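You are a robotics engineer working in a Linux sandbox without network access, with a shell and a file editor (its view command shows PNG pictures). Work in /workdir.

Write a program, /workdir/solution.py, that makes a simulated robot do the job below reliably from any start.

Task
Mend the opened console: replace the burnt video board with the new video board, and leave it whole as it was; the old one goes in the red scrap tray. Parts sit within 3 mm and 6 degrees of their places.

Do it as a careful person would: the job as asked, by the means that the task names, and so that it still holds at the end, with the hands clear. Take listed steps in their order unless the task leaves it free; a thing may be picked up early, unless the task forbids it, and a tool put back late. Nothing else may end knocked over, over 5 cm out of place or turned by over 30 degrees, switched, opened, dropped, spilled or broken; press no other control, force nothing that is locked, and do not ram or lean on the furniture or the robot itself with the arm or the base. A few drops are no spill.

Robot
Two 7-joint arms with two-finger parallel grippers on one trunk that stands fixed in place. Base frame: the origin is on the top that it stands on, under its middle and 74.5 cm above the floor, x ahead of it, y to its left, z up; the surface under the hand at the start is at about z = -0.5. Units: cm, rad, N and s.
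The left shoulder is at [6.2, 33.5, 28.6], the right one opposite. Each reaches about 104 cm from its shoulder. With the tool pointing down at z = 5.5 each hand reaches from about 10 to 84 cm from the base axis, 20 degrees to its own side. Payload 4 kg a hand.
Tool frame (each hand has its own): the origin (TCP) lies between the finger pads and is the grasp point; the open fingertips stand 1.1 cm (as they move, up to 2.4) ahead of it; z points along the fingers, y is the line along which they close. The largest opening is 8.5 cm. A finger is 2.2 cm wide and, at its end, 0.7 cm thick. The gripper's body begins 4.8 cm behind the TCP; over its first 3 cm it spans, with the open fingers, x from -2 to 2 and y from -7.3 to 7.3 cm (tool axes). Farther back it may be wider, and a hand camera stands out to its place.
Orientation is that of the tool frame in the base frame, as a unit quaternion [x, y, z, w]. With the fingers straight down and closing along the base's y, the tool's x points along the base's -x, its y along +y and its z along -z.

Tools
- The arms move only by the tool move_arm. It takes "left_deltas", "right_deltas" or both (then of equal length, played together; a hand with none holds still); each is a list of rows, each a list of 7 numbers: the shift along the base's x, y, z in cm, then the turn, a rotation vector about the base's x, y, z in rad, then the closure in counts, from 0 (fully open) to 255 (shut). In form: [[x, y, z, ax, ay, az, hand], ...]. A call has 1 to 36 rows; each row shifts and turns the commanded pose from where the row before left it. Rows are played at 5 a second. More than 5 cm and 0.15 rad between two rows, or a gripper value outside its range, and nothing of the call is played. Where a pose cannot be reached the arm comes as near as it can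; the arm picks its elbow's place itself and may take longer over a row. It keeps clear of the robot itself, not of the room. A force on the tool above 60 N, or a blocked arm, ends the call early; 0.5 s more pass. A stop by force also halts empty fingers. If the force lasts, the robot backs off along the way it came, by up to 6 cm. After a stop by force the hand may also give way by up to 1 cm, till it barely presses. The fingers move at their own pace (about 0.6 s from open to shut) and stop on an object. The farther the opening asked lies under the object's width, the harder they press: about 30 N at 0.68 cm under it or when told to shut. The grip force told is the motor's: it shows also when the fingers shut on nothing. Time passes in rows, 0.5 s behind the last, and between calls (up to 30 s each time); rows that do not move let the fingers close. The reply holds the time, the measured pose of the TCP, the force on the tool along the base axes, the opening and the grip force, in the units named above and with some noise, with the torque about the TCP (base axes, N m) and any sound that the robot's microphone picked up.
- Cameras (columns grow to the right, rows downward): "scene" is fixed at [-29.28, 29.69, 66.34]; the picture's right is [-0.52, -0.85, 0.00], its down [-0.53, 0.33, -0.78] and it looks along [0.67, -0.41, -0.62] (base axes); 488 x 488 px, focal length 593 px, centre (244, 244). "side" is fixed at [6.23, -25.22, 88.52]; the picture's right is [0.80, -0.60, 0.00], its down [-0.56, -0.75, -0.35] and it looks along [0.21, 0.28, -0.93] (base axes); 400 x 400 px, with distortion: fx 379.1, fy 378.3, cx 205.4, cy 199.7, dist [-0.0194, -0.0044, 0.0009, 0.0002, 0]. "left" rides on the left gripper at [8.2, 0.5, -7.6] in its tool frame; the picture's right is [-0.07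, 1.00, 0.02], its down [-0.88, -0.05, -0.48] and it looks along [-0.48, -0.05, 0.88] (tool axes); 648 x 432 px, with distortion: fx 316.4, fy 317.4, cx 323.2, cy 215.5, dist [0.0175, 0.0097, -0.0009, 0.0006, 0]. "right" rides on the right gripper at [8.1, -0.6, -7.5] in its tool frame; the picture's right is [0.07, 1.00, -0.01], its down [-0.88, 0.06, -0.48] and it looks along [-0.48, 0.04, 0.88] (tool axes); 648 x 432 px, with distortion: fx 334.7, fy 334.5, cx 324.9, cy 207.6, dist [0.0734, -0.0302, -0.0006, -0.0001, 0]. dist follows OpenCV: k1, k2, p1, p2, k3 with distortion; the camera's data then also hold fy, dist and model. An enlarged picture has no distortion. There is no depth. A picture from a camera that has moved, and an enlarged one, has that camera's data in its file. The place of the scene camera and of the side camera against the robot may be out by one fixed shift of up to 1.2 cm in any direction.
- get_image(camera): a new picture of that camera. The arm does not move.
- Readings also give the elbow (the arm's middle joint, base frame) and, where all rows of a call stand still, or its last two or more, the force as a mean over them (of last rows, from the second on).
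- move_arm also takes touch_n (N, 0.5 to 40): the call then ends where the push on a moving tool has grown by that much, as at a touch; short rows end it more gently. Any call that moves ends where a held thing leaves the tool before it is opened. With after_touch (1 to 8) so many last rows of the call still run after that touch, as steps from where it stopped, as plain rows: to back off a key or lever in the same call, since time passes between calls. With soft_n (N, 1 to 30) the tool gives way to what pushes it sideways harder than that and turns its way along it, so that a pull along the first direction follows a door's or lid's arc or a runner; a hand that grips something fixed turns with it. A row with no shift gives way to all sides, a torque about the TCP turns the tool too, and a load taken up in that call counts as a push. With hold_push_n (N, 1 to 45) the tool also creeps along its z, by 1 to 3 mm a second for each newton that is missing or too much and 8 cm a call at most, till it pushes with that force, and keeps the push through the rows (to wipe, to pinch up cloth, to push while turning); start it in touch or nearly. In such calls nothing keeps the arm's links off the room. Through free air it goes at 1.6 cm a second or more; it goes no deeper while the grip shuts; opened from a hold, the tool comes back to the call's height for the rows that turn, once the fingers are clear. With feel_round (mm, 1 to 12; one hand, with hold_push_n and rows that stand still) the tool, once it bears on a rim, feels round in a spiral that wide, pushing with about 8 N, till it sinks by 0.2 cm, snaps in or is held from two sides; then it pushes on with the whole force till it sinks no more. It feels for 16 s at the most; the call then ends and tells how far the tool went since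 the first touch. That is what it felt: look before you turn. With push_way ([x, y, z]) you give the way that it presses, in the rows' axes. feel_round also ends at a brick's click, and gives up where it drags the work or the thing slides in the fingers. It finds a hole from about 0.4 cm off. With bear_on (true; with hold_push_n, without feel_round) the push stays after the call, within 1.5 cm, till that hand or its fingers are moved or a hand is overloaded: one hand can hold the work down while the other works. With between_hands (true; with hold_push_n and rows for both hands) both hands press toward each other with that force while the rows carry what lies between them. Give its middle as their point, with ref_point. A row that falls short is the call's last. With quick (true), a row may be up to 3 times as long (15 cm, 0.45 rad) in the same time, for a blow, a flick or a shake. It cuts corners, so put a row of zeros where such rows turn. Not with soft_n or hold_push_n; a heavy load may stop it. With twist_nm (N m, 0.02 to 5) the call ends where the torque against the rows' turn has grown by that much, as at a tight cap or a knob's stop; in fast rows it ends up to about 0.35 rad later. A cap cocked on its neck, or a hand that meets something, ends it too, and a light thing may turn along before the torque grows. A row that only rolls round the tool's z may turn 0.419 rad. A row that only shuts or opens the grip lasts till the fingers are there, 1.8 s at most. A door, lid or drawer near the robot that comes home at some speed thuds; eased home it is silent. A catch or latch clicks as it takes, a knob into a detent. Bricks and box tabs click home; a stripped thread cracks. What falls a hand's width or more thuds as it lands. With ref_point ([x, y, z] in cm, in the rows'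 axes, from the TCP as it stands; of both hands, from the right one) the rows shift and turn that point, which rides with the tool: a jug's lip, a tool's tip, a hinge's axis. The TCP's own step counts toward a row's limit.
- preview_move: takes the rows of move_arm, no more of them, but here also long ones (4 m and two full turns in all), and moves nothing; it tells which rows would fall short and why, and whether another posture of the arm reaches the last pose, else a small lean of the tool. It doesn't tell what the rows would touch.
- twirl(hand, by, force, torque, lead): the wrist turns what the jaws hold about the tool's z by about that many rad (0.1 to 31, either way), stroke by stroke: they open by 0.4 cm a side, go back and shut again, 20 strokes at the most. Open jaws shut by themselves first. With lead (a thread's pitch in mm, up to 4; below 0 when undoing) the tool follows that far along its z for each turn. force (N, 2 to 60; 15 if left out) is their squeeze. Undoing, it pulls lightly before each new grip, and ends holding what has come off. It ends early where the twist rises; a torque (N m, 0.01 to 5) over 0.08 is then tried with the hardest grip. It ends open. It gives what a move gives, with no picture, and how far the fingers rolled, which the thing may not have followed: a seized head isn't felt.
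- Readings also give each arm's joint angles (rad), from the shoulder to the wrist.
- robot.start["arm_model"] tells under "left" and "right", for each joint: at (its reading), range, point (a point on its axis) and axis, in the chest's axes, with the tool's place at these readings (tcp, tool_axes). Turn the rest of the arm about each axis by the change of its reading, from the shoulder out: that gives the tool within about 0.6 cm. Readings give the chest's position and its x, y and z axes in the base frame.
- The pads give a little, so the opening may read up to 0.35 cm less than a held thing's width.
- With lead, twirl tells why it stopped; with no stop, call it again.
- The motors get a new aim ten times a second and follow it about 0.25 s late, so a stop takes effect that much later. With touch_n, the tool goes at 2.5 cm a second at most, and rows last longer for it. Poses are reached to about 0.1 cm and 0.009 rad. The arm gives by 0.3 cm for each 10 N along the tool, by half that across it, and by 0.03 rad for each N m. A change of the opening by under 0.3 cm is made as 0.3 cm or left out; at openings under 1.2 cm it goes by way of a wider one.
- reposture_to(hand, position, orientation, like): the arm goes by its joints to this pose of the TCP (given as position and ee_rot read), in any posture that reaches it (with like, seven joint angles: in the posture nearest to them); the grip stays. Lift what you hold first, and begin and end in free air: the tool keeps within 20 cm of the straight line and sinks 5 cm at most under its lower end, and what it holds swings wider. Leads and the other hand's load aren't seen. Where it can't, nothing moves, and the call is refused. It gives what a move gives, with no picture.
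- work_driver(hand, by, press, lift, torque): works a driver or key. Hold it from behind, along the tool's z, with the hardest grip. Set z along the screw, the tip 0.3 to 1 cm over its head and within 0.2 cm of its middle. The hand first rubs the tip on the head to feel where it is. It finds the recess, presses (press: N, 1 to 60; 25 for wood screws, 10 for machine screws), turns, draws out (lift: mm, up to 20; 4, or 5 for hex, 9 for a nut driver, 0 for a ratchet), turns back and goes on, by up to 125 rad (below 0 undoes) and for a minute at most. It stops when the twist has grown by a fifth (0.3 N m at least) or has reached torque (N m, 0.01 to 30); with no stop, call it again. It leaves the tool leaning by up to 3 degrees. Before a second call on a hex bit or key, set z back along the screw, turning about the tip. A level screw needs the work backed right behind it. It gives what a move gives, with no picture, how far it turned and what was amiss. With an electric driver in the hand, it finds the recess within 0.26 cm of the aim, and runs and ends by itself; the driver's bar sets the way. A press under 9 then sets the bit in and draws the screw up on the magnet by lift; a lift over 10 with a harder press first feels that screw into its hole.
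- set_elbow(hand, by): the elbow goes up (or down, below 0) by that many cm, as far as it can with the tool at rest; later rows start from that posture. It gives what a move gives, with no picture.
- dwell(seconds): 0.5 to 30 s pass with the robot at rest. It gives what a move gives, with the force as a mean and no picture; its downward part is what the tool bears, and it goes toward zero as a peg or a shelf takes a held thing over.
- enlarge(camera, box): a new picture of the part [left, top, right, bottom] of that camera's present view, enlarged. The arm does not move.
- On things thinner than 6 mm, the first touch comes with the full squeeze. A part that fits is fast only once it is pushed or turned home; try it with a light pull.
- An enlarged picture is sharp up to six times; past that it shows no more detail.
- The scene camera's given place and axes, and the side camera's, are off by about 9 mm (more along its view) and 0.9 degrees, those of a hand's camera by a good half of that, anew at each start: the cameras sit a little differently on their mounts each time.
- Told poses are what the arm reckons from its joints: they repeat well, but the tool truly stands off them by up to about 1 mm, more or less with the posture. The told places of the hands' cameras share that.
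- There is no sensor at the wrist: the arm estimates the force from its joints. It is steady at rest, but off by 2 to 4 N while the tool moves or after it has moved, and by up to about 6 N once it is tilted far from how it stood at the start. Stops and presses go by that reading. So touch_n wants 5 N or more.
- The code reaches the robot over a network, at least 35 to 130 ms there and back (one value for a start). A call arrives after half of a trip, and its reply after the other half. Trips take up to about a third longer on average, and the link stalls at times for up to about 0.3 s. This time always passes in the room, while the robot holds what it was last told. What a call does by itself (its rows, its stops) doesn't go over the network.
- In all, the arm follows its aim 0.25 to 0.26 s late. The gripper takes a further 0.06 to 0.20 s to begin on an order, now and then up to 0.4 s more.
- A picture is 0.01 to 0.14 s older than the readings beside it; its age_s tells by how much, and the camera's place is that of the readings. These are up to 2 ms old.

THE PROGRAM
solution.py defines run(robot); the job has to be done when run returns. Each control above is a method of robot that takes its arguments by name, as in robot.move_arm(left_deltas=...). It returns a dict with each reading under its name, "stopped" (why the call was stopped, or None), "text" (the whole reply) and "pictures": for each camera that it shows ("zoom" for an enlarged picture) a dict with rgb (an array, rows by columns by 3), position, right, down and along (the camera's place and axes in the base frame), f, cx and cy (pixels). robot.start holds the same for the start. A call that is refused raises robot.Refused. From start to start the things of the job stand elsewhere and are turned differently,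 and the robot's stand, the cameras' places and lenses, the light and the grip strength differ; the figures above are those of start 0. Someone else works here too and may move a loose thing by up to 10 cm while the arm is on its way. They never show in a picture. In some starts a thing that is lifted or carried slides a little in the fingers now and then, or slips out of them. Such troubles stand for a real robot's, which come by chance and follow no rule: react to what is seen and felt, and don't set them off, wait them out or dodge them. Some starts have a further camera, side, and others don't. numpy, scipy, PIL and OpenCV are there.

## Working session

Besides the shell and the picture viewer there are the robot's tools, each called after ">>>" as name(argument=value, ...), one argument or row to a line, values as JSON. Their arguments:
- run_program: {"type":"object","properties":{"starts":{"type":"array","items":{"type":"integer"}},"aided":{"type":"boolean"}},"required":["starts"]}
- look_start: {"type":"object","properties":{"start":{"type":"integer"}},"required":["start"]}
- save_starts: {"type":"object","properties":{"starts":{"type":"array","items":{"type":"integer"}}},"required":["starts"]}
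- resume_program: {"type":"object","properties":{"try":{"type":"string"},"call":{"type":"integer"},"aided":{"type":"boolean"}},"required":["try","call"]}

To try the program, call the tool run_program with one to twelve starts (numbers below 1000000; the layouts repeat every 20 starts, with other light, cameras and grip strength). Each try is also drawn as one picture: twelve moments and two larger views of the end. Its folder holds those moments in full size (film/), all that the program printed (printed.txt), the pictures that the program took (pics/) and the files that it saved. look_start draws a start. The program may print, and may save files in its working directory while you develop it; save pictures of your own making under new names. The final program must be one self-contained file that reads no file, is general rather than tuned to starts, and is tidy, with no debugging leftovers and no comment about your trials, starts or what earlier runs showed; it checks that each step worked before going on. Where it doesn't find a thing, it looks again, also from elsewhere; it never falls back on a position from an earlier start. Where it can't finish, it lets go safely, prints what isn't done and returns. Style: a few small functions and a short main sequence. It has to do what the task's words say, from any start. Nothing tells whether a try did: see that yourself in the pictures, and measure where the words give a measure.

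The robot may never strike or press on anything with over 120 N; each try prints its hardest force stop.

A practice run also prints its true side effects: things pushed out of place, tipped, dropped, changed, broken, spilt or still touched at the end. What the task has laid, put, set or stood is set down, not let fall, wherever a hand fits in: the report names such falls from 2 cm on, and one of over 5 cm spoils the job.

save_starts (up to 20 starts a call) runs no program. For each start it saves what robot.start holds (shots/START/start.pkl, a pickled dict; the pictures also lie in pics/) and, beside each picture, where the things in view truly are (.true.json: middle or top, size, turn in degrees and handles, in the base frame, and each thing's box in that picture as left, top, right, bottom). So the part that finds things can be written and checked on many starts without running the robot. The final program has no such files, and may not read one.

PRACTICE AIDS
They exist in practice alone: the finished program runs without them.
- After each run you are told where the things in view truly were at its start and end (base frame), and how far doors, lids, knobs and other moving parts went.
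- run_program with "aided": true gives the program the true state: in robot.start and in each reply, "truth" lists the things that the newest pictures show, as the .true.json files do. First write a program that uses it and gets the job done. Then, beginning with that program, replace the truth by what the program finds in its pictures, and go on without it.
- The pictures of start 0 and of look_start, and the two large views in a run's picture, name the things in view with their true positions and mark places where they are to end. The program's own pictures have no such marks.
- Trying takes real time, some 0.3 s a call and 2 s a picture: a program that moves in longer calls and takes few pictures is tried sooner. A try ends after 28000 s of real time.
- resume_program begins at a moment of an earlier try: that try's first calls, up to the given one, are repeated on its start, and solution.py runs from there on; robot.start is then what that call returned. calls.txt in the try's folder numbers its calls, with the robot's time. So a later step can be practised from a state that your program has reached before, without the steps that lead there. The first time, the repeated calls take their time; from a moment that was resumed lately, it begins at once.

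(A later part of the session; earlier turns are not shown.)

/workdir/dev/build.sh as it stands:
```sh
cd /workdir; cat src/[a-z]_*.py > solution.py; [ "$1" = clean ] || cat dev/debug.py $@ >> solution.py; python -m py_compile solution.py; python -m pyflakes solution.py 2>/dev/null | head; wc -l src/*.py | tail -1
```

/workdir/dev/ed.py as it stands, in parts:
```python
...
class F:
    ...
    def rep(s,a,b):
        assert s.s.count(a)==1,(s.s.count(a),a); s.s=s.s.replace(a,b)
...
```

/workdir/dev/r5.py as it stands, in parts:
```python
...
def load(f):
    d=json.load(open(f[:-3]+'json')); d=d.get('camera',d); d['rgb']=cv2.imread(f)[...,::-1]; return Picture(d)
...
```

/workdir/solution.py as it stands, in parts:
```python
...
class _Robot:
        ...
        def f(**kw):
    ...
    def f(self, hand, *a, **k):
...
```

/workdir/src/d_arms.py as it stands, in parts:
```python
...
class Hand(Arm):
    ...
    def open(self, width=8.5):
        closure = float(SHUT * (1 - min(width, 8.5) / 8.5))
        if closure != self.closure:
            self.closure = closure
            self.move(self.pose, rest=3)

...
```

```bash
cd /workdir && for r in 042_start1009 042_start201; do echo == $r; grep -E "CAMERA|TROUBLE|FAILED|SPOT|match (green|blue) reach|> find" runs/$r/log.txt | sed 's/  */ /g' | cut -c1-130; done
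```

```text
== 042_start1009
 0 0.0 > find console
 1 0.0 match green reach 42 0.55 [26.52 -6.59 1.70] y-80.0 t0.0
 2 0.0 match green reach 42 0.77 [27.83 23.96 1.70] y100.0 t0.0
 3 0.0 match green reach 42 0.28 [25.81 -7.95 1.70] y-80.0 t0.0
 4 0.0 match green reach 42 0.10 [51.54 -14.38 1.70] y-80.0 t0.0
 10 10.9 match green reach 5.0 -0.12 [35.51 11.71 1.70] y40.0 t0.0
 10 10.9 SPOT console None => the console is not where it was expected []
 11 10.9 match green reach 42 0.55 [26.52 -6.52 1.70] y-80.0 t0.0
 12 10.9 match green reach 42 0.75 [28.54 23.96 1.70] y100.0 t0.0
 13 10.9 match green reach 42 0.56 [25.27 -7.95 1.70] y-80.0 t0.0
 14 10.9 match green reach 42 0.10 [64.52 -20.77 1.70] y0.0 t0.0
 27 30.6 match green reach 5.0 0.80 [26.92 -9.43 1.70] y-70.0 t0.0
 27 30.6 SPOT console None => [26.92 -9.43 1.70] y-70.0 t0.0 [] TRUE d [ 0.55 -0.21 -0.25] y -74.0 t 0
 52 60.7 CAMERA [0.21 0.23 0.18] [25.95 -9.14 1.75] y-74.0 t0.0 1.0288 {'name': 'steel shield can', 'centre': [25.9, -9.1, 3.0], '
 85 104.4 CAMERA [-0.58 -0.33 0.47] [25.87 -9.19 1.87] y-73.8 t0.0 1.0306 {'name': 'steel shield can', 'centre': [25.9, -9.1, 3.0]
123 169.9 > find scrap tray
141 189.6 SPOT scrap tray None => the scrap tray is not where it was expected []
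151 197.7 SPOT scrap tray None => [25.46 19.80 0.12] y-140.0 t0.0 [] TRUE d [-0.04 0. -0.08] y -141.0 t 0
193 257.2 SPOT scrap tray [25.46 19.80 0.12] y-140.0 t0.0 => [25.46 19.80 0.12] y-140.0 t0.0 [] TRUE d [-0.04 0. -0.08] y -141.0 t
196 265.4 > find scrap tray
201 271.3 SPOT scrap tray [25.46 19.80 0.12] y-140.0 t0.0 => [25.79 19.80 0.12] y-140.0 t0.0 [] TRUE d [ 0.29 0. -0.08] y -141.0 t
201 271.3 > find burnt board
207 277.3 SPOT burnt board [24.65 19.52 0.91] y-49.1 t8.3 => [24.77 19.62 0.57] y-49.4 t0.0 [0.88] TRUE d [-0.03 -0.08 -0.04] y -4
207 277.3 > find new board
208 277.3 match blue reach 42 0.98 [42.58 -21.57 0.12] y120.0 t0.0
209 277.3 match blue reach 42 1.09 [26.12 25.21 0.12] y0.0 t0.0
210 277.3 match blue reach 42 0.28 [37.65 7.59 0.12] y160.0 t0.0
211 277.3 match blue reach 42 0.63 [51.00 -28.56 0.12] y100.0 t0.0
216 292.1 match blue reach 5.0 -0.01 [24.83 20.16 0.12] y130.0 t0.0
216 292.1 SPOT new board None => the new board is not where it was expected []
217 292.1 match blue reach 42 0.99 [42.58 -21.57 0.12] y120.0 t0.0
218 292.1 match blue reach 42 1.04 [30.40 31.56 0.12] y20.0 t0.0
219 292.1 match blue reach 42 0.26 [11.22 28.32 0.12] y40.0 t0.0
220 292.1 match blue reach 42 0.63 [51.00 -28.56 0.12] y100.0 t0.0
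226 302.5 match blue reach 5.0 -0.20 [25.34 36.62 0.12] y90.0 t0.0
226 302.5 SPOT new board None => the new board is not where it was expected []
227 302.5 match blue reach 42 0.97 [42.58 -21.57 0.12] y120.0 t0.0
228 302.5 match blue reach 42 1.03 [18.61 -5.11 0.12] y20.0 t0.0
229 302.5 match blue reach 42 0.00 [14.59 32.86 0.12] y-160.0 t0.0
230 302.5 match blue reach 42 0.63 [51.00 -28.56 0.12] y100.0 t0.0
237 315.9 match blue reach 5.0 0.32 [23.66 -1.09 0.12] y-10.0 t0.0
238 315.9 match blue reach 1.5 0.63 [23.06 0.19 2.12] y-21.5 t47.1
238 315.9 match blue reach 1.5 0.72 [23.32 0.71 2.12] y158.5 t47.1
238 315.9 SPOT new board None => the new board is not where it was expected [0.07 0.07 0.06 0.1 0.09 0.08 0.09 0.06 0.09 0.11 0.12
239 315.9 match blue reach 42 0.97 [42.58 -21.57 0.12] y120.0 t0.0
240 315.9 match blue reach 42 1.11 [15.88 9.14 0.12] y0.0 t0.0
241 315.9 match blue reach 42 0.00 [14.72 31.82 0.12] y0.0 t0.0
242 315.9 match blue reach 42 0.01 [14.85 -14.05 0.12] y-60.0 t0.0
254 335.7 match blue reach 5.0 -0.03 [20.94 5.65 0.12] y0.0 t0.0
254 335.7 SPOT new board None => the new board is not where it was expected []
255 335.7 match blue reach 42 0.98 [42.58 -21.57 0.12] y120.0 t0.0
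256 335.7 match blue reach 42 1.04 [28.84 12.90 0.12] y-40.0 t0.0
257 335.7 match blue reach 42 0.43 [38.30 9.01 0.12] y120.0 t0.0
258 335.7 match blue reach 42 0.68 [41.15 -23.77 0.12] y120.0 t0.0
264 347.8 match blue reach 5.0 0.17 [29.10 7.85 0.12] y150.0 t0.0
264 347.8 SPOT new board None => the new board is not where it was expected []
265 347.8 match blue reach 42 0.97 [42.58 -21.57 0.12] y120.0 t0.0
266 347.8 match blue reach 42 0.99 [19.90 27.41 0.12] y0.0 t0.0
267 347.8 match blue reach 42 0.65 [41.54 -1.35 0.12] y-160.0 t0.0
268 347.8 match blue reach 42 0.68 [41.02 -23.64 0.12] y120.0 t0.0
274 362.2 match blue reach 5.0 -0.21 [14.85 32.47 0.12] y-180.0 t0.0
274 362.2 SPOT new board None => the new board is not where it was expected []
275 362.2 match blue reach 42 0.97 [42.58 -21.57 0.12] y120.0 t0.0
276 362.2 match blue reach 42 0.97 [14.20 0.59 0.12] y0.0 t0.0
277 362.2 match blue reach 42 0.29 [11.22 29.88 0.12] y-160.0 t0.0
278 362.2 match blue reach 42 0.68 [41.15 -23.77 0.12] y120.0 t0.0
282 369.8 match blue reach 5.0 0.78 [41.15 -23.77 0.12] y120.0 t0.0
284 369.8 SPOT new board None => [41.20 -23.73 0.10] y120.8 t0.0 [0.9] TRUE d [ 0.1 -0.03 -0.11] y 121.0 t 0
327 435.5 > find shield can
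338 450.2 SPOT shield can [19.08 -11.48 0.09] y-73.7 t0.1 => [18.85 -14.43 -0.02] y-74.3 t0.1 [] TRUE d [ 0.05 -0.02 -0.14] y -74.
== 042_start201
 0 0.0 > find console
 1 0.0 match green reach 42 0.71 [29.50 -6.54 1.70] y-100.0 t0.0
 2 0.0 match green reach 42 0.78 [28.79 -10.83 1.70] y-100.0 t0.0
 3 0.0 match green reach 42 0.76 [31.65 -11.54 1.70] y-100.0 t0.0
 4 0.0 match green reach 42 0.18 [30.93 -8.68 1.70] y-100.0 t0.0
 10 22.8 match green reach 5.0 0.62 [31.65 -9.40 1.70] y-100.0 t0.0
 10 22.8 SPOT console None => [31.65 -9.40 1.70] y-100.0 t0.0 [] TRUE d [ 0.92 1. -0.25] y -102.0 t 0
 35 52.5 CAMERA [-0.29 -0.5 1.97] [30.32 -10.52 1.89] y-101.9 t0.0 1.0630 {'name': 'steel shield can', 'centre': [30.3, -10.5, 3.0
 66 87.5 CAMERA [-0.34 -0.25 0.85] [30.36 -10.57 1.92] y-101.9 t0.0 1.0653 {'name': 'steel shield can', 'centre': [30.3, -10.5, 3.
104 151.3 > find scrap tray
115 159.8 SPOT scrap tray None => the scrap tray is not where it was expected []
122 163.1 SPOT scrap tray None => the scrap tray is not where it was expected []
137 179.3 SPOT scrap tray None => the scrap tray is not where it was expected []
151 191.9 SPOT scrap tray None => [40.70 14.65 0.11] y-100.0 t0.0 [] TRUE d [-0. -0.45 0.11] y 79.0 t 0
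192 255.0 SPOT scrap tray [40.70 14.65 0.11] y-100.0 t0.0 => [41.03 14.98 0.11] y-100.0 t0.0 [] TRUE d [ 0.33 -0.12 0.11] y 79.0 t
195 263.5 > find scrap tray
200 269.0 SPOT scrap tray [41.03 14.98 0.11] y-100.0 t0.0 => [40.70 14.98 0.11] y-100.0 t0.0 [] TRUE d [-0. -0.12 0.11] y 79.0 t 0
200 269.0 > find burnt board
206 272.2 SPOT burnt board [39.90 14.35 0.54] y-72.8 t0.1 => [39.95 14.35 0.59] y-72.8 t0.0 [0.91] TRUE d [ 0.15 -0.05 0.1 ] y -73
206 272.2 > find new board
207 272.2 match blue reach 42 1.14 [39.97 -23.58 0.11] y140.0 t0.0
208 272.2 match blue reach 42 0.73 [39.17 -25.85 0.11] y140.0 t0.0
209 272.2 match blue reach 42 0.08 [48.81 -2.69 0.11] y140.0 t0.0
210 272.2 match blue reach 42 0.71 [41.18 -25.19 0.11] y140.0 t0.0
215 282.2 match blue reach 5.0 0.56 [41.45 -25.72 0.11] y140.0 t0.0
217 282.2 SPOT new board None => [41.54 -25.77 0.11] y134.8 t0.0 [0.98] TRUE d [ 0.04 -0.07 0.02] y 135.0 t 0
244 334.6 match blue reach 1.5 0.99 [32.72 -11.04 4.72] y-101.8 t0.4
247 338.1 match blue reach 1.5 1.06 [30.38 -10.58 3.09] y-101.8 t0.1
251 342.4 match blue reach 1.5 1.04 [30.36 -10.55 2.51] y-102.2 t0.0
262 358.4 > find shield can
275 375.1 SPOT shield can [23.19 -9.34 0.10] y-101.8 t0.2 => [23.27 -9.24 0.02] y-101.8 t0.1 [] TRUE d [ 0.07 0.06 -0.07] y -102.0
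```

```bash
cd /workdir && cat > /tmp/e.py <<'E'
import sys; sys.path.insert(0,'/workdir/dev')
from ed import F
with F('e') as f:
    f.rep("""    tried = []

    def distance""","""    tried, doubts = [], np.zeros(len(bench.fixed_cameras) + len(bench.hands))

    def distance""")
    f.rep("""        score, pose = max((found[0] for found in matches), key=lambda match: match[0])
""","""        camera = np.argmax([found[0][0] for found in matches] - doubts)
        score, pose = matches[camera][0]
""")
    f.rep("""        yield tried[-1]
""","""        yield tried[-1]
        doubts[camera] += 0.2 * likely
""")
E
python /tmp/e.py; sed -n '/^def leads/,/^def find/p' src/e_job.py; awk 'length>100' src/*.py; OMP_NUM_THREADS=1 OPENBLAS_NUM_THREADS=1 python dev/bench_first.py 1008 1012; sh dev/build.sh clean; rm -rf src_043; cp -r src src_043; md5sum solution.py
```

```text
def leads(bench, thing):
    """Points where a thing may be: where it was, where its colours show, and ever farther out."""
    origin, slack = (bench.mat.middle, np.inf) if thing.pose is None else (thing.middle, 2 * SEARCH)
    tried, doubts = [], np.zeros(len(bench.fixed_cameras) + len(bench.hands))

    def distance(point):
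        return norm(point - origin)

    def untried(points):
        return np.all([norm((points - old)[..., :2], axis=-1) > SEARCH for old in tried], axis=0)

    def allowed(points):
        free = bench.may_lie(thing, points) & untried(points)
        return free if thing is bench.console else free & ~bench.in_console(points)

    if thing.pose is not None:
        yield origin
    while spots := list(filter(untried, bench.mat.spots(1.6 * SEARCH))):
        matches = [match_colours(thing.shape, picture, bench.mat.middle, 42, HEADINGS[::2], allowed)
                   for picture in bench.overviews()]
        camera = np.argmax([found[0][0] for found in matches] - doubts)
        score, pose = matches[camera][0]
        sighted, nearest = place(pose, thing.shape.middle), min(spots, key=distance)
        likely = score > 0.3 and untried(sighted) and distance(sighted) < distance(nearest) + slack
        tried.append(sighted if likely else nearest)
        yield tried[-1]
        doubts[camera] += 0.2 * likely


def find(bench, thing):
1009 0 0.99 3.2 1 9 1.11
1009 1 0.96 1.8 0 9 1.11
1011 1 0.79 0.6 0 0 1.06
8 [0.79 0.5  0.   0.   1.06] [0.975 1.2   0.    0.    1.08 ] [1.04 3.2  1.   9.   1.11]
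 1490 total
18749a4f0092a10867adf97cfd9a40b6  solution.py
```

>>> run_program(
  starts=[1048],
)

```text
start 1048: the program ran to its end; ended at 396 s after 309 calls; force stops 0; side effects: none; picture: runs/043_start1048/film.png
truly, at the start (base frame, cm): new video board middle [44.0, -24.7, 1.2], turned -39.0 degrees; steel shield can middle [32.4, -9.2, 3.1], turned -101.0 degrees; red scrap tray top [37.8, 17.0, 0.9], turned 73.0 degrees; red scrap tray middle [37.8, 17.0, 1.7], turned -107.0 degrees; opened console middle [38.6, -5.6, 2.8], turned -101.0 degrees; video board leaflet middle [64.6, -5.4, 13.0], turned -87.0 degrees; teal job board middle [37.4, -7.0, 0.5], turned -87.0 degrees
truly, at the end (base frame, cm): new video board middle [32.4, -9.2, 3.1], turned -101.0 degrees; steel shield can middle [32.4, -9.2, 3.1], turned -101.0 degrees; burnt video board middle [37.2, 16.8, 1.6], turned -72.0 degrees; red scrap tray top [37.8, 17.0, 0.9], turned 73.0 degrees; opened console middle [38.6, -5.6, 2.8], turned -101.0 degrees; teal job board middle [37.4, -7.0, 0.5], turned -87.0 degrees; red scrap tray middle [37.8, 17.0, 1.7], turned -107.0 degrees; video board leaflet middle [64.6, -5.4, 13.0], turned -87.0 degrees
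The console is mended.
```

>>> run_program(
  starts=[310,312,313,314,315,316,317,319,318,311,306,301],
)

```text
start 310: the program ran to its end; ended at 344 s after 278 calls; force stops 0; side effects: none; picture: runs/044_start310/film.png
truly, at the start (base frame, cm): new video board middle [45.0, -9.5, 1.4], turned -89.0 degrees; steel shield can middle [33.4, -1.4, 3.4], turned -75.0 degrees; red scrap tray top [34.3, 26.9, 1.0], turned -100.0 degrees; red scrap tray middle [34.3, 26.9, 1.8], turned 80.0 degrees; video board leaflet middle [62.1, 5.9, 13.1], turned -82.0 degrees; opened console middle [37.6, 4.9, 3.1], turned -75.0 degrees; teal job board middle [35.1, 2.0, 0.7], turned -82.0 degrees
truly, at the end (base frame, cm): new video board middle [33.3, -1.4, 3.4], turned -75.0 degrees; steel shield can middle [33.3, -1.4, 3.4], turned -75.0 degrees; burnt video board middle [33.8, 26.5, 1.7], turned -42.0 degrees; red scrap tray top [34.3, 26.9, 1.0], turned -100.0 degrees; teal job board middle [35.1, 2.0, 0.7], turned -82.0 degrees; opened console middle [37.6, 4.9, 3.1], turned -75.0 degrees; video board leaflet middle [62.1, 5.9, 13.1], turned -82.0 degrees; red scrap tray middle [34.3, 26.9, 1.8], turned 80.0 degrees
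The console is mended.

start 312: the program ran to its end; ended at 349 s after 265 calls; force stops 0; side effects: none; picture: runs/044_start312/film.png
truly, at the start (base frame, cm): new video board middle [40.4, -25.2, 1.3], turned -83.0 degrees; steel shield can middle [28.6, -8.2, 3.5], turned -79.0 degrees; red scrap tray top [30.6, 19.3, 1.0], turned -68.0 degrees; video board leaflet middle [59.2, 0.0, 13.0], turned -79.0 degrees; opened console middle [33.7, -1.8, 3.2], turned -79.0 degrees; red scrap tray middle [30.6, 19.3, 1.8], turned 112.0 degrees; teal job board middle [32.4, -5.0, 0.5], turned -79.0 degrees
truly, at the end (base frame, cm): new video board middle [28.6, -8.2, 3.5], turned -80.0 degrees; steel shield can middle [28.6, -8.2, 3.5], turned -80.0 degrees; burnt video board middle [30.5, 18.9, 1.7], turned -44.0 degrees; red scrap tray top [30.6, 19.3, 1.0], turned -68.0 degrees; teal job board middle [32.4, -5.0, 0.5], turned -79.0 degrees; opened console middle [33.8, -1.8, 3.2], turned -79.0 degrees; red scrap tray middle [30.6, 19.3, 1.8], turned 112.0 degrees; video board leaflet middle [59.2, 0.0, 13.0], turned -79.0 degrees
The console is mended.

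start 313: the program ran to its end; ended at 389 s after 275 calls; force stops 0; side effects: none; picture: runs/044_start313/film.png
truly, at the start (base frame, cm): new video board middle [37.8, -21.4, 0.8], turned 124.0 degrees; steel shield can middle [29.1, -9.0, 2.9], turned -88.0 degrees; red scrap tray top [32.3, 17.1, 0.5], turned -163.0 degrees; video board leaflet middle [58.9, -7.3, 12.6], turned -89.0 degrees; opened console middle [34.8, -3.8, 2.6], turned -88.0 degrees; red scrap tray middle [32.3, 17.1, 1.3], turned 17.0 degrees; teal job board middle [31.6, -8.0, 0.1], turned -89.0 degrees
truly, at the end (base frame, cm): new video board middle [29.1, -9.0, 2.9], turned -88.0 degrees; steel shield can middle [29.1, -9.0, 2.9], turned -88.0 degrees; burnt video board middle [32.1, 16.9, 1.2], turned -61.0 degrees; red scrap tray top [32.3, 17.1, 0.5], turned -163.0 degrees; teal job board middle [31.7, -8.0, 0.1], turned -89.0 degrees; opened console middle [34.8, -3.8, 2.6], turned -88.0 degrees; video board leaflet middle [58.9, -7.3, 12.6], turned -89.0 degrees; red scrap tray middle [32.3, 17.1, 1.3], turned 17.0 degrees
The console is mended.

start 314: the program ran to its end; ended at 942 s after 622 calls; force stops 0; side effects: none; picture: runs/044_start314/film.png
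truly, at the start (base frame, cm): new video board middle [48.2, -22.5, 1.4], turned -65.0 degrees; steel shield can middle [36.7, -10.2, 3.5], turned -60.0 degrees; red scrap tray top [35.3, 18.9, 1.0], turned -137.0 degrees; red scrap tray middle [35.3, 18.9, 1.8], turned 43.0 degrees; opened console middle [39.3, -2.7, 3.2], turned -60.0 degrees; teal job board middle [37.2, -4.4, 0.7], turned -76.0 degrees; video board leaflet middle [63.6, 2.0, 13.2], turned -76.0 degrees
truly, at the end (base frame, cm): new video board middle [48.4, -22.3, 1.4], turned -65.0 degrees; steel shield can middle [38.3, -8.8, 3.5], turned -60.0 degrees; red scrap tray top [35.4, 19.1, 1.1], turned -137.0 degrees; opened console middle [41.0, -1.3, 3.2], turned -60.0 degrees; teal job board middle [37.3, -4.1, 0.7], turned -76.0 degrees; video board leaflet middle [63.6, 2.0, 13.2], turned -76.0 degrees; red scrap tray middle [35.4, 19.1, 1.8], turned 43.0 degrees
Trouble: the shield can does not come off.
Trouble: the shield can does not come off.
Trouble: the shield can does not come off.
Trouble: the shield can does not come off.
Trouble: the shield can does not come off.
Trouble: the shield can does not come off.
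Trouble: the shield can does not come off.
Trouble: the shield can does not come off.
Not done: take the shield can off; put the burnt board in the scrap tray; fit the new board; put the shield can back.

start 315: the program ran to its end; ended at 391 s after 298 calls; force stops 0; side effects: none; picture: runs/044_start315/film.png
truly, at the start (base frame, cm): new video board middle [36.9, -16.0, 1.6], turned -3.0 degrees; steel shield can middle [28.1, -1.5, 3.3], turned -88.0 degrees; red scrap tray top [34.6, 25.4, 0.8], turned -82.0 degrees; video board leaflet middle [59.4, 2.0, 12.9], turned -88.0 degrees; red scrap tray middle [34.6, 25.4, 1.6], turned 98.0 degrees; opened console middle [34.0, 4.0, 3.0], turned -88.0 degrees; teal job board middle [32.1, 1.1, 0.4], turned -88.0 degrees
truly, at the end (base frame, cm): new video board middle [28.1, -1.4, 3.3], turned -88.0 degrees; steel shield can middle [28.1, -1.4, 3.3], turned -88.0 degrees; burnt video board middle [34.2, 24.9, 1.5], turned -45.0 degrees; red scrap tray top [34.6, 25.4, 0.8], turned -82.0 degrees; teal job board middle [32.2, 1.1, 0.4], turned -88.0 degrees; opened console middle [34.1, 4.1, 3.0], turned -88.0 degrees; red scrap tray middle [34.6, 25.4, 1.6], turned 98.0 degrees; video board leaflet middle [59.4, 2.0, 12.9], turned -88.0 degrees
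Trouble: the shield can is not where it was expected.
The console is mended.

start 316: the program ran to its end; ended at 355 s after 275 calls; force stops 0; side effects: none; picture: runs/044_start316/film.png
truly, at the start (base frame, cm): new video board middle [42.1, -23.2, 1.4], turned 35.0 degrees; steel shield can middle [30.9, -5.6, 3.4], turned -102.0 degrees; red scrap tray top [38.9, 20.0, 1.1], turned 165.0 degrees; red scrap tray middle [38.9, 20.0, 1.9], turned -15.0 degrees; opened console middle [37.3, -2.1, 3.1], turned -102.0 degrees; video board leaflet middle [63.3, -8.8, 13.3], turned -96.0 degrees; teal job board middle [36.2, -6.0, 0.8], turned -96.0 degrees
truly, at the end (base frame, cm): new video board middle [30.9, -5.6, 3.3], turned -102.0 degrees; steel shield can middle [30.9, -5.6, 3.4], turned -102.0 degrees; burnt video board middle [38.3, 19.6, 1.8], turned -66.0 degrees; red scrap tray top [38.9, 20.0, 1.1], turned 165.0 degrees; opened console middle [37.3, -2.1, 3.1], turned -102.0 degrees; teal job board middle [36.2, -6.0, 0.8], turned -96.0 degrees; red scrap tray middle [38.9, 20.0, 1.9], turned -15.0 degrees; video board leaflet middle [63.3, -8.8, 13.3], turned -96.0 degrees
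The console is mended.

start 317: the program ran to its end; ended at 385 s after 295 calls; force stops 0; side effects: none; picture: runs/044_start317/film.png
truly, at the start (base frame, cm): new video board middle [37.4, -20.0, 0.9], turned -50.0 degrees; steel shield can middle [32.9, -6.9, 2.8], turned -96.0 degrees; red scrap tray top [40.7, 20.0, 0.6], turned 171.0 degrees; red scrap tray middle [40.7, 20.0, 1.4], turned -9.0 degrees; opened console middle [38.8, -2.8, 2.5], turned -96.0 degrees; video board leaflet middle [63.9, -10.1, 12.7], turned -98.0 degrees; teal job board middle [36.6, -6.9, 0.2], turned -97.0 degrees
truly, at the end (base frame, cm): new video board middle [33.0, -6.8, 2.8], turned -97.0 degrees; steel shield can middle [33.0, -6.8, 2.8], turned -97.0 degrees; burnt video board middle [40.1, 19.7, 1.3], turned -66.0 degrees; red scrap tray top [40.7, 20.0, 0.6], turned 171.0 degrees; opened console middle [38.9, -2.8, 2.5], turned -97.0 degrees; teal job board middle [36.6, -6.8, 0.2], turned -97.0 degrees; video board leaflet middle [63.9, -10.1, 12.7], turned -98.0 degrees; red scrap tray middle [40.7, 20.0, 1.4], turned -9.0 degrees
The console is mended.

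start 319: the program ran to its end; ended at 325 s after 244 calls; force stops 0; side effects: none; picture: runs/044_start319/film.png
truly, at the start (base frame, cm): new video board middle [45.1, -20.0, 1.3], turned 47.0 degrees; steel shield can middle [27.5, -6.1, 3.5], turned -98.0 degrees; red scrap tray top [33.1, 22.9, 1.0], turned 52.0 degrees; red scrap tray middle [33.1, 22.9, 1.8], turned -128.0 degrees; video board leaflet middle [61.0, -1.9, 13.1], turned -87.0 degrees; opened console middle [34.3, -1.7, 3.2], turned -98.0 degrees; teal job board middle [33.4, -3.7, 0.6], turned -87.0 degrees
truly, at the end (base frame, cm): new video board middle [27.5, -6.1, 3.5], turned -98.0 degrees; steel shield can middle [27.5, -6.1, 3.5], turned -98.0 degrees; burnt video board middle [32.7, 22.5, 1.7], turned -51.0 degrees; red scrap tray top [33.1, 22.9, 1.0], turned 52.0 degrees; opened console middle [34.3, -1.7, 3.2], turned -98.0 degrees; teal job board middle [33.4, -3.7, 0.6], turned -87.0 degrees; video board leaflet middle [61.0, -1.9, 13.1], turned -87.0 degrees; red scrap tray middle [33.1, 22.9, 1.8], turned -128.0 degrees
The console is mended.

start 318: the program ran to its end; ended at 356 s after 269 calls; force stops 0; side effects: none; picture: runs/044_start318/film.png
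truly, at the start (base frame, cm): new video board middle [34.9, 0.6, 1.3], turned 9.0 degrees; steel shield can middle [41.3, 16.6, 3.4], turned -152.0 degrees; red scrap tray top [66.6, 25.1, 1.0], turned 102.0 degrees; video board leaflet middle [59.4, -9.9, 13.1], turned -147.0 degrees; teal job board middle [43.0, 12.1, 0.6], turned -146.0 degrees; opened console middle [48.4, 13.7, 3.1], turned -152.0 degrees
truly, at the end (base frame, cm): new video board middle [41.3, 16.6, 3.3], turned -152.0 degrees; steel shield can middle [41.3, 16.6, 3.4], turned -152.0 degrees; burnt video board middle [66.1, 25.3, 1.7], turned -143.0 degrees; red scrap tray top [66.6, 25.1, 1.0], turned 102.0 degrees; opened console middle [48.4, 13.8, 3.1], turned -152.0 degrees; teal job board middle [43.0, 12.1, 0.6], turned -146.0 degrees; video board leaflet middle [59.4, -9.9, 13.1], turned -147.0 degrees; red scrap tray middle [66.6, 25.1, 1.9], turned -78.0 degrees
The console is mended.

start 311: the program ran to its end; ended at 161 s after 128 calls; force stops 0; side effects: none; picture: runs/044_start311/film.png
truly, at the start (base frame, cm): new video board middle [35.3, 1.8, 2.2], turned -54.0 degrees; steel shield can middle [47.5, 8.3, 3.5], turned -164.0 degrees; red scrap tray top [73.6, 10.2, 1.1], turned -165.0 degrees; video board leaflet middle [57.2, -20.3, 13.1], turned -165.0 degrees; opened console middle [54.3, 4.0, 3.2], turned -164.0 degrees; teal job board middle [50.3, 6.1, 0.6], turned -165.0 degrees; red scrap tray middle [73.6, 10.2, 1.9], turned 15.0 degrees
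truly, at the end (base frame, cm): new video board middle [35.3, 1.8, 2.2], turned -54.0 degrees; steel shield can middle [47.6, 8.3, 3.7], turned -163.0 degrees; burnt video board middle [47.5, 8.4, 3.5], turned -164.0 degrees; red scrap tray top [73.6, 10.2, 1.1], turned -165.0 degrees; teal job board middle [50.3, 6.1, 0.6], turned -165.0 degrees; opened console middle [54.3, 4.0, 3.2], turned -164.0 degrees; video board leaflet middle [57.2, -20.3, 13.1], turned -165.0 degrees; red scrap tray middle [73.6, 10.2, 1.9], turned 15.0 degrees
Trouble: the shield can has slipped.
Trouble: a call was refused: it found no way there; nothing moved.
Trouble: a call was refused: it found no way there; nothing moved.
Trouble: a call was refused: it found no way there; nothing moved.
Trouble: a call was refused: it found no way there; nothing moved.
Trouble: a call was refused: it found no way there; nothing moved.
Trouble: a call was refused: it found no way there; nothing moved.
Trouble: a call was refused: it found no way there; nothing moved.
Not done: take the shield can off; put the burnt board in the scrap tray; fit the new board; put the shield can back.

start 306: the program ran to its end; ended at 330 s after 252 calls; force stops 0; side effects: none; picture: runs/044_start306/film.png
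truly, at the start (base frame, cm): new video board middle [42.0, -20.0, 1.1], turned 146.0 degrees; steel shield can middle [30.4, -4.0, 3.3], turned -104.0 degrees; red scrap tray top [41.3, 20.9, 0.8], turned -9.0 degrees; red scrap tray middle [41.3, 20.9, 1.5], turned 171.0 degrees; video board leaflet middle [63.5, -8.8, 12.9], turned -104.0 degrees; opened console middle [37.6, -0.3, 3.0], turned -104.0 degrees; teal job board middle [36.4, -2.8, 0.4], turned -103.0 degrees
truly, at the end (base frame, cm): new video board middle [30.4, -3.9, 3.2], turned -104.0 degrees; steel shield can middle [30.4, -3.9, 3.3], turned -104.0 degrees; burnt video board middle [40.7, 20.6, 1.5], turned -64.0 degrees; red scrap tray top [41.3, 20.9, 0.8], turned -9.0 degrees; opened console middle [37.6, -0.2, 3.0], turned -104.0 degrees; teal job board middle [36.4, -2.8, 0.4], turned -103.0 degrees; video board leaflet middle [63.5, -8.8, 12.9], turned -104.0 degrees; red scrap tray middle [41.3, 20.9, 1.5], turned 171.0 degrees
The console is mended.

start 301: the program ran to its end; ended at 383 s after 282 calls; force stops 0; side effects: none; picture: runs/044_start301/film.png
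truly, at the start (base frame, cm): new video board middle [41.5, -25.7, 0.8], turned 135.0 degrees; steel shield can middle [30.3, -10.5, 3.0], turned -102.0 degrees; red scrap tray top [40.7, 15.1, 0.4], turned -101.0 degrees; video board leaflet middle [62.3, -14.5, 12.5], turned -101.0 degrees; opened console middle [37.4, -6.5, 2.7], turned -102.0 degrees; red scrap tray middle [40.7, 15.1, 1.2], turned 79.0 degrees; teal job board middle [35.4, -7.7, 0.1], turned -101.0 degrees
truly, at the end (base frame, cm): new video board middle [30.3, -10.5, 2.9], turned -102.0 degrees; steel shield can middle [30.3, -10.5, 3.0], turned -102.0 degrees; burnt video board middle [40.1, 14.8, 1.2], turned -72.0 degrees; red scrap tray top [40.7, 15.1, 0.4], turned -101.0 degrees; opened console middle [37.4, -6.5, 2.7], turned -102.0 degrees; teal job board middle [35.4, -7.7, 0.1], turned -101.0 degrees; red scrap tray middle [40.7, 15.1, 1.2], turned 79.0 degrees; video board leaflet middle [62.3, -14.5, 12.5], turned -101.0 degrees
The console is mended.
```

```bash
cd /workdir && cat > dev/short.py <<'E'

def attempt(bench, step, _g=attempt):
    _n = [0]
    def limited(b):
        _n[0] += 1
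        if _n[0] > 2: raise SystemError('cut after two attempts')
        return step(b)
    return _g(bench, step if step is survey else limited)
def run(robot, _g=run):
    try: _g(robot)
    except SystemError as e: print(e)
E
sh dev/build.sh dev/short.py; tail -32 runs/044_start311/calls.txt | tr '\n' ';'
```

```text
 1490 total
90 115.9 s reposture_to;91 118.4 s reposture_to;92 120.1 s reposture_to;93 121.1 s move_arm;94 123.1 s reposture_to;95 125.3 s reposture_to;96 126.7 s move_arm;97 129.1 s move_arm;98 131.5 s move_arm;99 132.8 s move_arm;100 134.4 s move_arm;101 136.0 s move_arm;102 137.5 s move_arm;103 138.5 s move_arm;104 140.1 s move_arm;105 141.2 s move_arm;106 142.8 s move_arm;107 144.3 s move_arm;108 145.7 s move_arm;109 146.7 s move_arm;110 148.0 s move_arm;111 149.0 s move_arm;112 150.4 s move_arm;113 151.4 s move_arm;114 152.8 s move_arm;115 153.7 s move_arm;116 155.2 s move_arm;117 156.1 s move_arm;118 157.5 s move_arm;119 158.4 s move_arm;120 159.8 s move_arm;121 160.8 s move_arm;
```

>>> run_program(
  starts=[314,311,315],
  aided=true,
)

```text
start 314: the program ran to its end; ended at 295 s after 213 calls; force stops 0; side effects: none; picture: runs/045_start314/film.png
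truly, at the start (base frame, cm): new video board middle [48.2, -22.5, 1.4], turned -65.0 degrees; steel shield can middle [36.7, -10.2, 3.5], turned -60.0 degrees; red scrap tray top [35.3, 18.9, 1.0], turned -137.0 degrees; red scrap tray middle [35.3, 18.9, 1.8], turned 43.0 degrees; opened console middle [39.3, -2.7, 3.2], turned -60.0 degrees; teal job board middle [37.2, -4.4, 0.7], turned -76.0 degrees; video board leaflet middle [63.6, 2.0, 13.2], turned -76.0 degrees
truly, at the end (base frame, cm): new video board middle [48.3, -22.4, 1.4], turned -65.0 degrees; steel shield can middle [37.3, -10.0, 3.5], turned -59.0 degrees; red scrap tray top [35.3, 19.0, 1.0], turned -137.0 degrees; teal job board middle [37.2, -4.4, 0.7], turned -76.0 degrees; opened console middle [39.8, -2.5, 3.2], turned -59.0 degrees; red scrap tray middle [35.3, 19.0, 1.8], turned 43.0 degrees; video board leaflet middle [63.6, 2.0, 13.2], turned -76.0 degrees
Trouble: the shield can does not come off.
Trouble: the shield can does not come off.
cut after two attempts

start 311: the program ran to its end; ended at 428 s after 300 calls; force stops 0; side effects: none; picture: runs/045_start311/film.png
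truly, at the start (base frame, cm): new video board middle [35.3, 1.8, 2.2], turned -54.0 degrees; steel shield can middle [47.5, 8.3, 3.5], turned -164.0 degrees; red scrap tray top [73.6, 10.2, 1.1], turned -165.0 degrees; video board leaflet middle [57.2, -20.3, 13.1], turned -165.0 degrees; opened console middle [54.3, 4.0, 3.2], turned -164.0 degrees; teal job board middle [50.3, 6.1, 0.6], turned -165.0 degrees; red scrap tray middle [73.6, 10.2, 1.9], turned 15.0 degrees
truly, at the end (base frame, cm): new video board middle [47.6, 8.4, 3.5], turned -163.0 degrees; steel shield can middle [47.6, 8.4, 3.5], turned -164.0 degrees; burnt video board middle [73.2, 10.6, 1.8], turned -154.0 degrees; red scrap tray top [73.6, 10.2, 1.1], turned -165.0 degrees; teal job board middle [50.4, 6.1, 0.6], turned -165.0 degrees; opened console middle [54.4, 4.0, 3.2], turned -164.0 degrees; red scrap tray middle [73.6, 10.2, 1.9], turned 15.0 degrees; video board leaflet middle [57.2, -20.3, 13.1], turned -165.0 degrees
The console is mended.
calls 300 real 565 s cpu 12

start 315: the program ran to its end; ended at 334 s after 257 calls; force stops 0; side effects: none; picture: runs/045_start315/film.png
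truly, at the start (base frame, cm): new video board middle [36.9, -16.0, 1.6], turned -3.0 degrees; steel shield can middle [28.1, -1.5, 3.3], turned -88.0 degrees; red scrap tray top [34.6, 25.4, 0.8], turned -82.0 degrees; video board leaflet middle [59.4, 2.0, 12.9], turned -88.0 degrees; red scrap tray middle [34.6, 25.4, 1.6], turned 98.0 degrees; opened console middle [34.0, 4.0, 3.0], turned -88.0 degrees; teal job board middle [32.1, 1.1, 0.4], turned -88.0 degrees
truly, at the end (base frame, cm): new video board middle [28.2, -1.4, 3.3], turned -88.0 degrees; steel shield can middle [28.2, -1.4, 3.3], turned -88.0 degrees; burnt video board middle [34.3, 24.9, 1.5], turned -45.0 degrees; red scrap tray top [34.6, 25.4, 0.8], turned -82.0 degrees; red scrap tray middle [34.6, 25.4, 1.6], turned 98.0 degrees; teal job board middle [32.2, 1.1, 0.4], turned -88.0 degrees; opened console middle [34.1, 4.1, 3.0], turned -88.0 degrees; video board leaflet middle [59.4, 2.0, 12.9], turned -88.0 degrees
The console is mended.
calls 257 real 401 s cpu 11
```

```bash
cd /workdir && awk '/> pull_out/{p=1} p{print} /TROUBLE in pull_out/{exit}' runs/045_start314/log.txt | sed 's/  */ /g; s/q357 \[[^]]*\]//' | cut -c1-150
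```

```text
 86 106.1 > pull_out left
 86 106.1 > bracing_poses right
 86 106.1 choose bracing_poses 288 room 2.7 0.2s
 87 108.6 move r [0. 0. 0.] -> [36.8, -41.52, 13.98] F [-0.2, 1.5, -0.5] w 0.0  
 88 109.9 repo r dq 0.00 -> [42.1, -34.98, 13.98] F [-1.4, -1.8, 0.3] w 0.0  
 89 111.1 repo r dq 0.01 -> [47.31, -28.46, 13.98] F [-0.9, -0.5, 0.3] w 0.0  
 90 112.5 repo r dq 0.02 -> [52.58, -21.97, 13.94] F [-1.9, -0.4, -0.2] w 0.0  
 91 113.3 repo r dq 0.02 -> [52.63, -21.95, 13.32] F [0.1, 0.3, 0.5] w 0.0  
 92 114.3 move r [-0.03 -0.02 -0.02] -> [52.58, -21.97, 13.31] F [0.3, 0.7, 0.4] w 0.0  
 93 115.7 repo r dq 0.01 -> [49.75, -19.36, 11.54] F [0.1, 0.3, 0.5] w 0.0  
 94 117.0 repo r dq 0.01 -> [46.94, -16.75, 9.78] F [1.1, 0.8, -0.2] w 0.0  
 95 118.2 repo r dq 0.01 -> [44.16, -14.18, 8.04] F [1.4, 0.2, 1.4] w 0.0  
 96 119.8 move r [-1.45 1.31 -2.31] -> [42.71, -12.91, 5.69] F [0.3, 0.2, 1.4] w 0.0  
 97 122.2 move r [ 0. 0. -1.8] -> [42.67, -12.89, 4.94] F [1.0, 1.9, 2.3] w 0.0  stopped in row 9 (right hand): the force on the tool changed by as mu
 98 124.5 move r [0. 0. 0.] -> [42.7, -12.91, 4.9] F [-4.8, -2.9, 38.6] w 0.0  
 99 125.9 move l [0. 0. 0.3] -> [36.73, -10.21, 5.56] F [0.1, -2.1, -8.0] w 5.61  
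100 127.5 move l [ 0.02 -0.03 0.3 ] -> [36.74, -10.2, 5.56] F [1.0, -3.4, -14.6] w 5.61  
101 129.1 move l [ 0.04 -0.06 0.3 ] -> [36.74, -10.2, 5.57] F [1.3, -2.4, -19.9] w 5.61  
102 130.8 move l [ 0.04 -0.04 0.3 ] -> [36.74, -10.2, 5.57] F [2.1, -3.5, -23.6] w 5.61  
103 132.4 move l [ 0.06 -0.06 0.3 ] -> [36.72, -10.15, 5.61] F [1.7, -0.6, -27.7] w 5.61  
104 134.0 move l [ 0.05 -0. 0.3 ] -> [36.73, -10.17, 5.65] F [1.7, 0.9, -27.4] w 5.61  
105 135.6 move l [0.05 0.03 0.3 ] -> [36.74, -10.12, 5.66] F [2.1, -0.2, -27.0] w 5.61  
106 137.2 move l [0.06 0. 0.3 ] -> [36.75, -10.09, 5.65] F [3.3, -1.0, -28.8] w 5.61  
107 138.8 move l [ 0.08 -0.01 0.3 ] -> [36.76, -10.02, 5.7] F [2.1, -2.4, -28.6] w 5.61  
108 140.4 move l [ 0.06 -0.04 0.3 ] -> [36.76, -9.99, 5.72] F [3.5, -3.3, -30.0] w 5.61  
109 142.0 move l [ 0.09 -0.06 0.3 ] -> [36.78, -9.99, 5.76] F [2.9, -3.2, -29.5] w 5.61  
110 143.6 move l [ 0.07 -0.06 0.3 ] -> [36.78, -9.97, 5.77] F [3.6, -3.4, -29.2] w 5.61  
111 146.8 move l [-0.56 0.59 -3.39] -> [36.74, -9.92, 5.57] F [0.0, 5.6, -4.2] w 5.61  
112 148.3 move l [0. 0. 1.8] -> [36.75, -9.92, 5.57] F [-2.1, 5.5, -3.8] w 5.61  stopped in row 5 (left hand): the force on the tool changed by as muc
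113 150.5 move r [0. 0. 3.5] -> [42.71, -12.88, 6.81] F [-0.3, 1.0, -0.6] w 0.0  
114 151.7 move r [ 1.43 -1.3 1.21] -> [44.12, -14.14, 8.04] F [-1.0, 2.0, 0.6] w 0.0  
115 152.9 repo r dq 0.01 -> [46.93, -16.73, 9.8] F [-1.9, 2.0, 0.2] w 0.0  
116 154.1 repo r dq 0.01 -> [49.77, -19.35, 11.51] F [-1.5, 0.6, -1.0] w 0.0  
117 155.5 repo r dq 0.01 -> [52.6, -21.98, 13.29] F [-1.3, 0.9, -0.7] w 0.0  
117 155.5 TROUBLE in pull_out the shield can does not come off
```

```bash
cd /workdir && awk '/> pull_out/{p=1} p{print} /> carry/{exit}' runs/045_start311/log.txt | sed 's/  */ /g; s/q357 \[[^]]*\]//' | cut -c1-130
```

```text
 87 108.4 > pull_out left
 87 108.4 > bracing_poses right
 87 108.4 choose bracing_poses 288 room 1.6 0.2s
 88 110.8 move r [0. 0. 0.] -> [73.44, 0.48, 24.69] F [-0.1, -1.0, -1.5] w 0.0  
 89 116.3 repo r dq 0.05 -> [64.91, -3.26, 24.72] F [-0.6, 0.4, -1.0] w 0.0  
 90 118.3 repo r dq 0.03 -> [56.37, -7.04, 24.66] F [1.4, 0.7, -1.3] w 0.0  
 91 120.0 repo r dq 0.04 -> [47.93, -10.76, 24.73] F [0.9, 0.5, 0.0] w 0.0  
 92 121.7 repo r dq 0.04 -> [47.84, -10.76, 13.28] F [0.4, 0.5, -1.3] w 0.0  
 93 122.7 move r [ 0.07 -0.01 0.01] -> [47.98, -10.76, 13.32] F [-0.5, 0.1, -1.8] w 0.0  
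 94 124.7 repo r dq 0.01 -> [46.65, -4.97, 10.79] F [0.1, -1.0, -0.1] w 0.0  
 95 126.9 repo r dq 0.02 -> [45.34, 0.9, 8.32] F [0.3, -1.4, -0.7] w 0.0  
 96 128.2 move r [-0.38 1.64 -2.45] -> [44.9, 2.55, 5.9] F [0.7, 0.0, 0.1] w 0.0  
 97 130.9 move r [ 0. 0. -1.8] -> [44.95, 2.53, 5.0] F [0.0, 0.1, 0.3] w 0.0  stopped in row 10 (right hand): the force on the too
 98 133.3 move r [0. 0. 0.] -> [44.98, 2.55, 4.95] F [-7.4, -8.0, 37.0] w 0.0  
 99 134.6 move l [0. 0. 0.3] -> [47.49, 8.39, 5.45] F [1.2, -3.0, -6.7] w 5.72  
100 136.2 move l [ 0.03 -0.02 0.3 ] -> [47.49, 8.4, 5.46] F [2.6, -3.8, -13.6] w 5.72  
101 138.5 move l [ 0.06 -0.04 0.3 ] -> [47.5, 8.34, 6.16] F [-0.6, -1.2, -0.1] w 5.72  heard: pop
102 140.2 move l [-0.07 0.02 -0.19] -> [47.52, 8.33, 6.15] F [-1.8, -2.4, 1.2] w 5.72  
103 142.2 move l [0. 0. 1.12] -> [47.53, 8.35, 7.28] F [0.8, -1.6, -0.7] w 5.72  
104 144.2 move r [0. 0. 3.5] -> [44.91, 2.52, 6.42] F [1.0, 1.6, -3.3] w 0.0  
105 145.4 move r [ 0.41 -1.63 1.92] -> [45.38, 0.89, 8.34] F [1.4, 0.7, -1.8] w 0.0  
106 147.5 repo r dq 0.02 -> [46.64, -4.9, 10.84] F [-0.4, 0.9, -1.0] w 0.0  
107 149.5 repo r dq 0.02 -> [47.96, -10.81, 13.27] F [-1.0, 0.7, -1.6] w 0.0  
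108 149.5 MEASURE shield can [47.51 8.33 4.27] y-163.7 t0.5 => [47.47 8.35 4.25] y-163.5 t0.5 [] TRUE d [-0.02 0.04 0.05] y -164.0
108 149.5 > carry left
```

```bash
cd /workdir && cat > dev/pulls.py <<'E'
import glob,re,numpy as np
rows=[]
for f in sorted(glob.glob('runs/0[1-9]*/log.txt')):
    L=open(f).read().split('\n'); n=int(re.search(r'start(\d+)',f)[1])
    for i,l in enumerate(L):
        m=re.search(r'> pull_out (\w)',l)
        if not m: continue
        F=[];pop=False
        for k in L[i+1:i+60]:
            if 'TROUBLE' in k or '> carry' in k: break
            q=re.search(r'move '+m[1]+r' .*-> (\[[^]]*\]) F (\[[^]]*\])',k)
            if 'heard: pop' in k: pop=True; break
            if q: F.append(-eval(q[2])[2]); p=eval(q[1])
        if F: rows.append((max(F),f.split('/')[1],n%20,m[1],pop,p[:2],[round(x) for x in F[:12]]))
print(len(rows),np.histogram([r[0] for r in rows],np.arange(0,50,5))[0])
for r in sorted(rows)[::-1][:22]: print(*r[1:])
E
python dev/pulls.py; grep -n "repo l" runs/045_start314/log.txt | tail -1; python - <<'E'
import pickle
for n in range(20):
    d=pickle.load(open(f'/workdir/shots/{n}/start.pkl','rb')); print(n,d['arm_model']['left']['point'][0],d['chest position'],end='; ')
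E
```

```text
167 [ 2 42 16 33 28 39  7  0  0]
033_start92 12 l True [29.17, -8.02] [8, 16, 22, 26, 32]
026_start41 1 l True [30.92, -10.64] [10, 17, 23, 26, 32]
020_start23 3 l True [32.66, -3.83] [8, 16, 21, 25, 31]
020_start22 2 l True [31.45, -6.49] [8, 15, 21, 24, 30]
014_start3 3 l True [32.65, -3.87] [9, 16, 23, 26, 30]
034_start92 12 l True [29.28, -8.04] [8, 15, 21, 24, 30]
045_start314 14 l False [36.75, -9.92] [8, 15, 20, 24, 28, 27, 27, 29, 29, 30, 30, 29]
045_start314 14 l False [36.95, -9.91] [5, 12, 16, 21, 25, 25, 27, 27, 28, 30, 29, 30]
030_start82 2 l True [32.12, -6.37] [8, 15, 22, 25, 30]
034_start97 17 l True [33.63, -6.79] [7, 14, 20, 24, 30]
034_start97 17 l True [32.93, -6.79] [6, 13, 19, 23, 29]
020_start17 17 l True [33.69, -6.82] [7, 14, 18, 24, 29]
018_start14 14 l True [37.19, -9.88] [8, 15, 20, 24, 29]
018_start14 14 l True [36.63, -10.21] [8, 15, 20, 24, 29]
014_start1 1 l True [30.91, -10.62] [8, 15, 21, 24, 29]
020_start31 11 l True [47.65, 7.76] [7, 14, 20, 24, 29]
020_start51 11 l True [47.73, 7.85] [7, 13, 20, 24, 29]
014_start1 1 l True [30.23, -10.56] [8, 14, 20, 23, 29, 29]
013_start1 1 l False [30.04, -10.63] [29, 0]
018_start8 8 l True [33.02, -9.27] [6, 14, 19, 23, 29]
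025_start41 1 l True [31.0, -10.63] [6, 13, 19, 23, 28]
018_start7 7 l True [33.48, -5.85] [10, 18, 24, 28]
230:199 276.1    repo l dq 0.05 -> [22.73, 7.49, 14.71] F [-0.4, -0.2, 2.0] w 7.03 q357 [-0.05  0.01  2.19] 
0 [6.0, 33.0, -12.83] [-0.01, 0.01, 28.59]; 1 [6.0, 33.0, -12.83] [-0.01, -0.0, 28.58]; 2 [6.0, 33.0, -12.83] [0.01, 0.0, 28.57]; 3 [6.0, 33.0, -12.83] [-0.0, 0.01, 28.58]; 4 [6.0, 33.0, -12.83] [-0.02, -0.02, 28.59]; 5 [6.0, 33.0, -12.83] [-0.0, -0.01, 28.6]; 6 [6.0, 33.0, -12.83] [-0.01, 0.0, 28.58]; 7 [6.0, 33.0, -12.83] [0.0, 0.01, 28.57]; 8 [6.0, 33.0, -12.83] [-0.01, -0.01, 28.57]; 9 [6.0, 33.0, -12.83] [-0.01, 0.01, 28.58]; 10 [6.0, 33.0, -12.83] [-0.0, -0.0, 28.58]; 11 [6.0, 33.0, -12.83] [-0.01, -0.01, 28.57]; 12 [6.0, 33.0, -12.83] [-0.0, 0.01, 28.59]; 13 [6.0, 33.0, -12.83] [-0.01, 0.01, 28.59]; 14 [6.0, 33.0, -12.83] [-0.0, -0.0, 28.57]; 15 [6.0, 33.0, -12.83] [0.0, 0.01, 28.58]; 16 [6.0, 33.0, -12.83] [-0.02, 0.01, 28.58]; 17 [6.0, 33.0, -12.83] [0.0, 0.0, 28.57]; 18 [6.0, 33.0, -12.83] [-0.02, 0.01, 28.6]; 19 [6.0, 33.0, -12.83] [-0.01, 0.0, 28.57]; 
```

```bash
cd /workdir && sed -n 96,100p runs/045_start314/calls.txt; cat > solution.py <<'E'
import numpy as np
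def run(robot):
    def show(tag,d): print(tag,d['time_s'],d['left_position'],d['left_force'],'elbow',d['left_elbow'],'q',np.round(d['left_joint angles'],2).tolist(),'R',d['right_position'],d['right_force'],d['stopped'],d.get('heard'))
    show('start',robot.start)
    d=robot.set_elbow(hand='left',by=-10); show('elbow',d)
    for i in range(9):
        d=robot.move_arm(left_deltas=[[0,0,.075,0,0,0,255]]*4+[[0]*6+[255]]); show('pull',d)
        if d.get('heard'): break
    d=robot.set_elbow(hand='left',by=15); show('elbow',d)
E
```

```text
96 119.8 s move_arm
97 122.2 s move_arm
98 124.5 s move_arm
99 125.9 s move_arm
100 127.5 s move_arm
```

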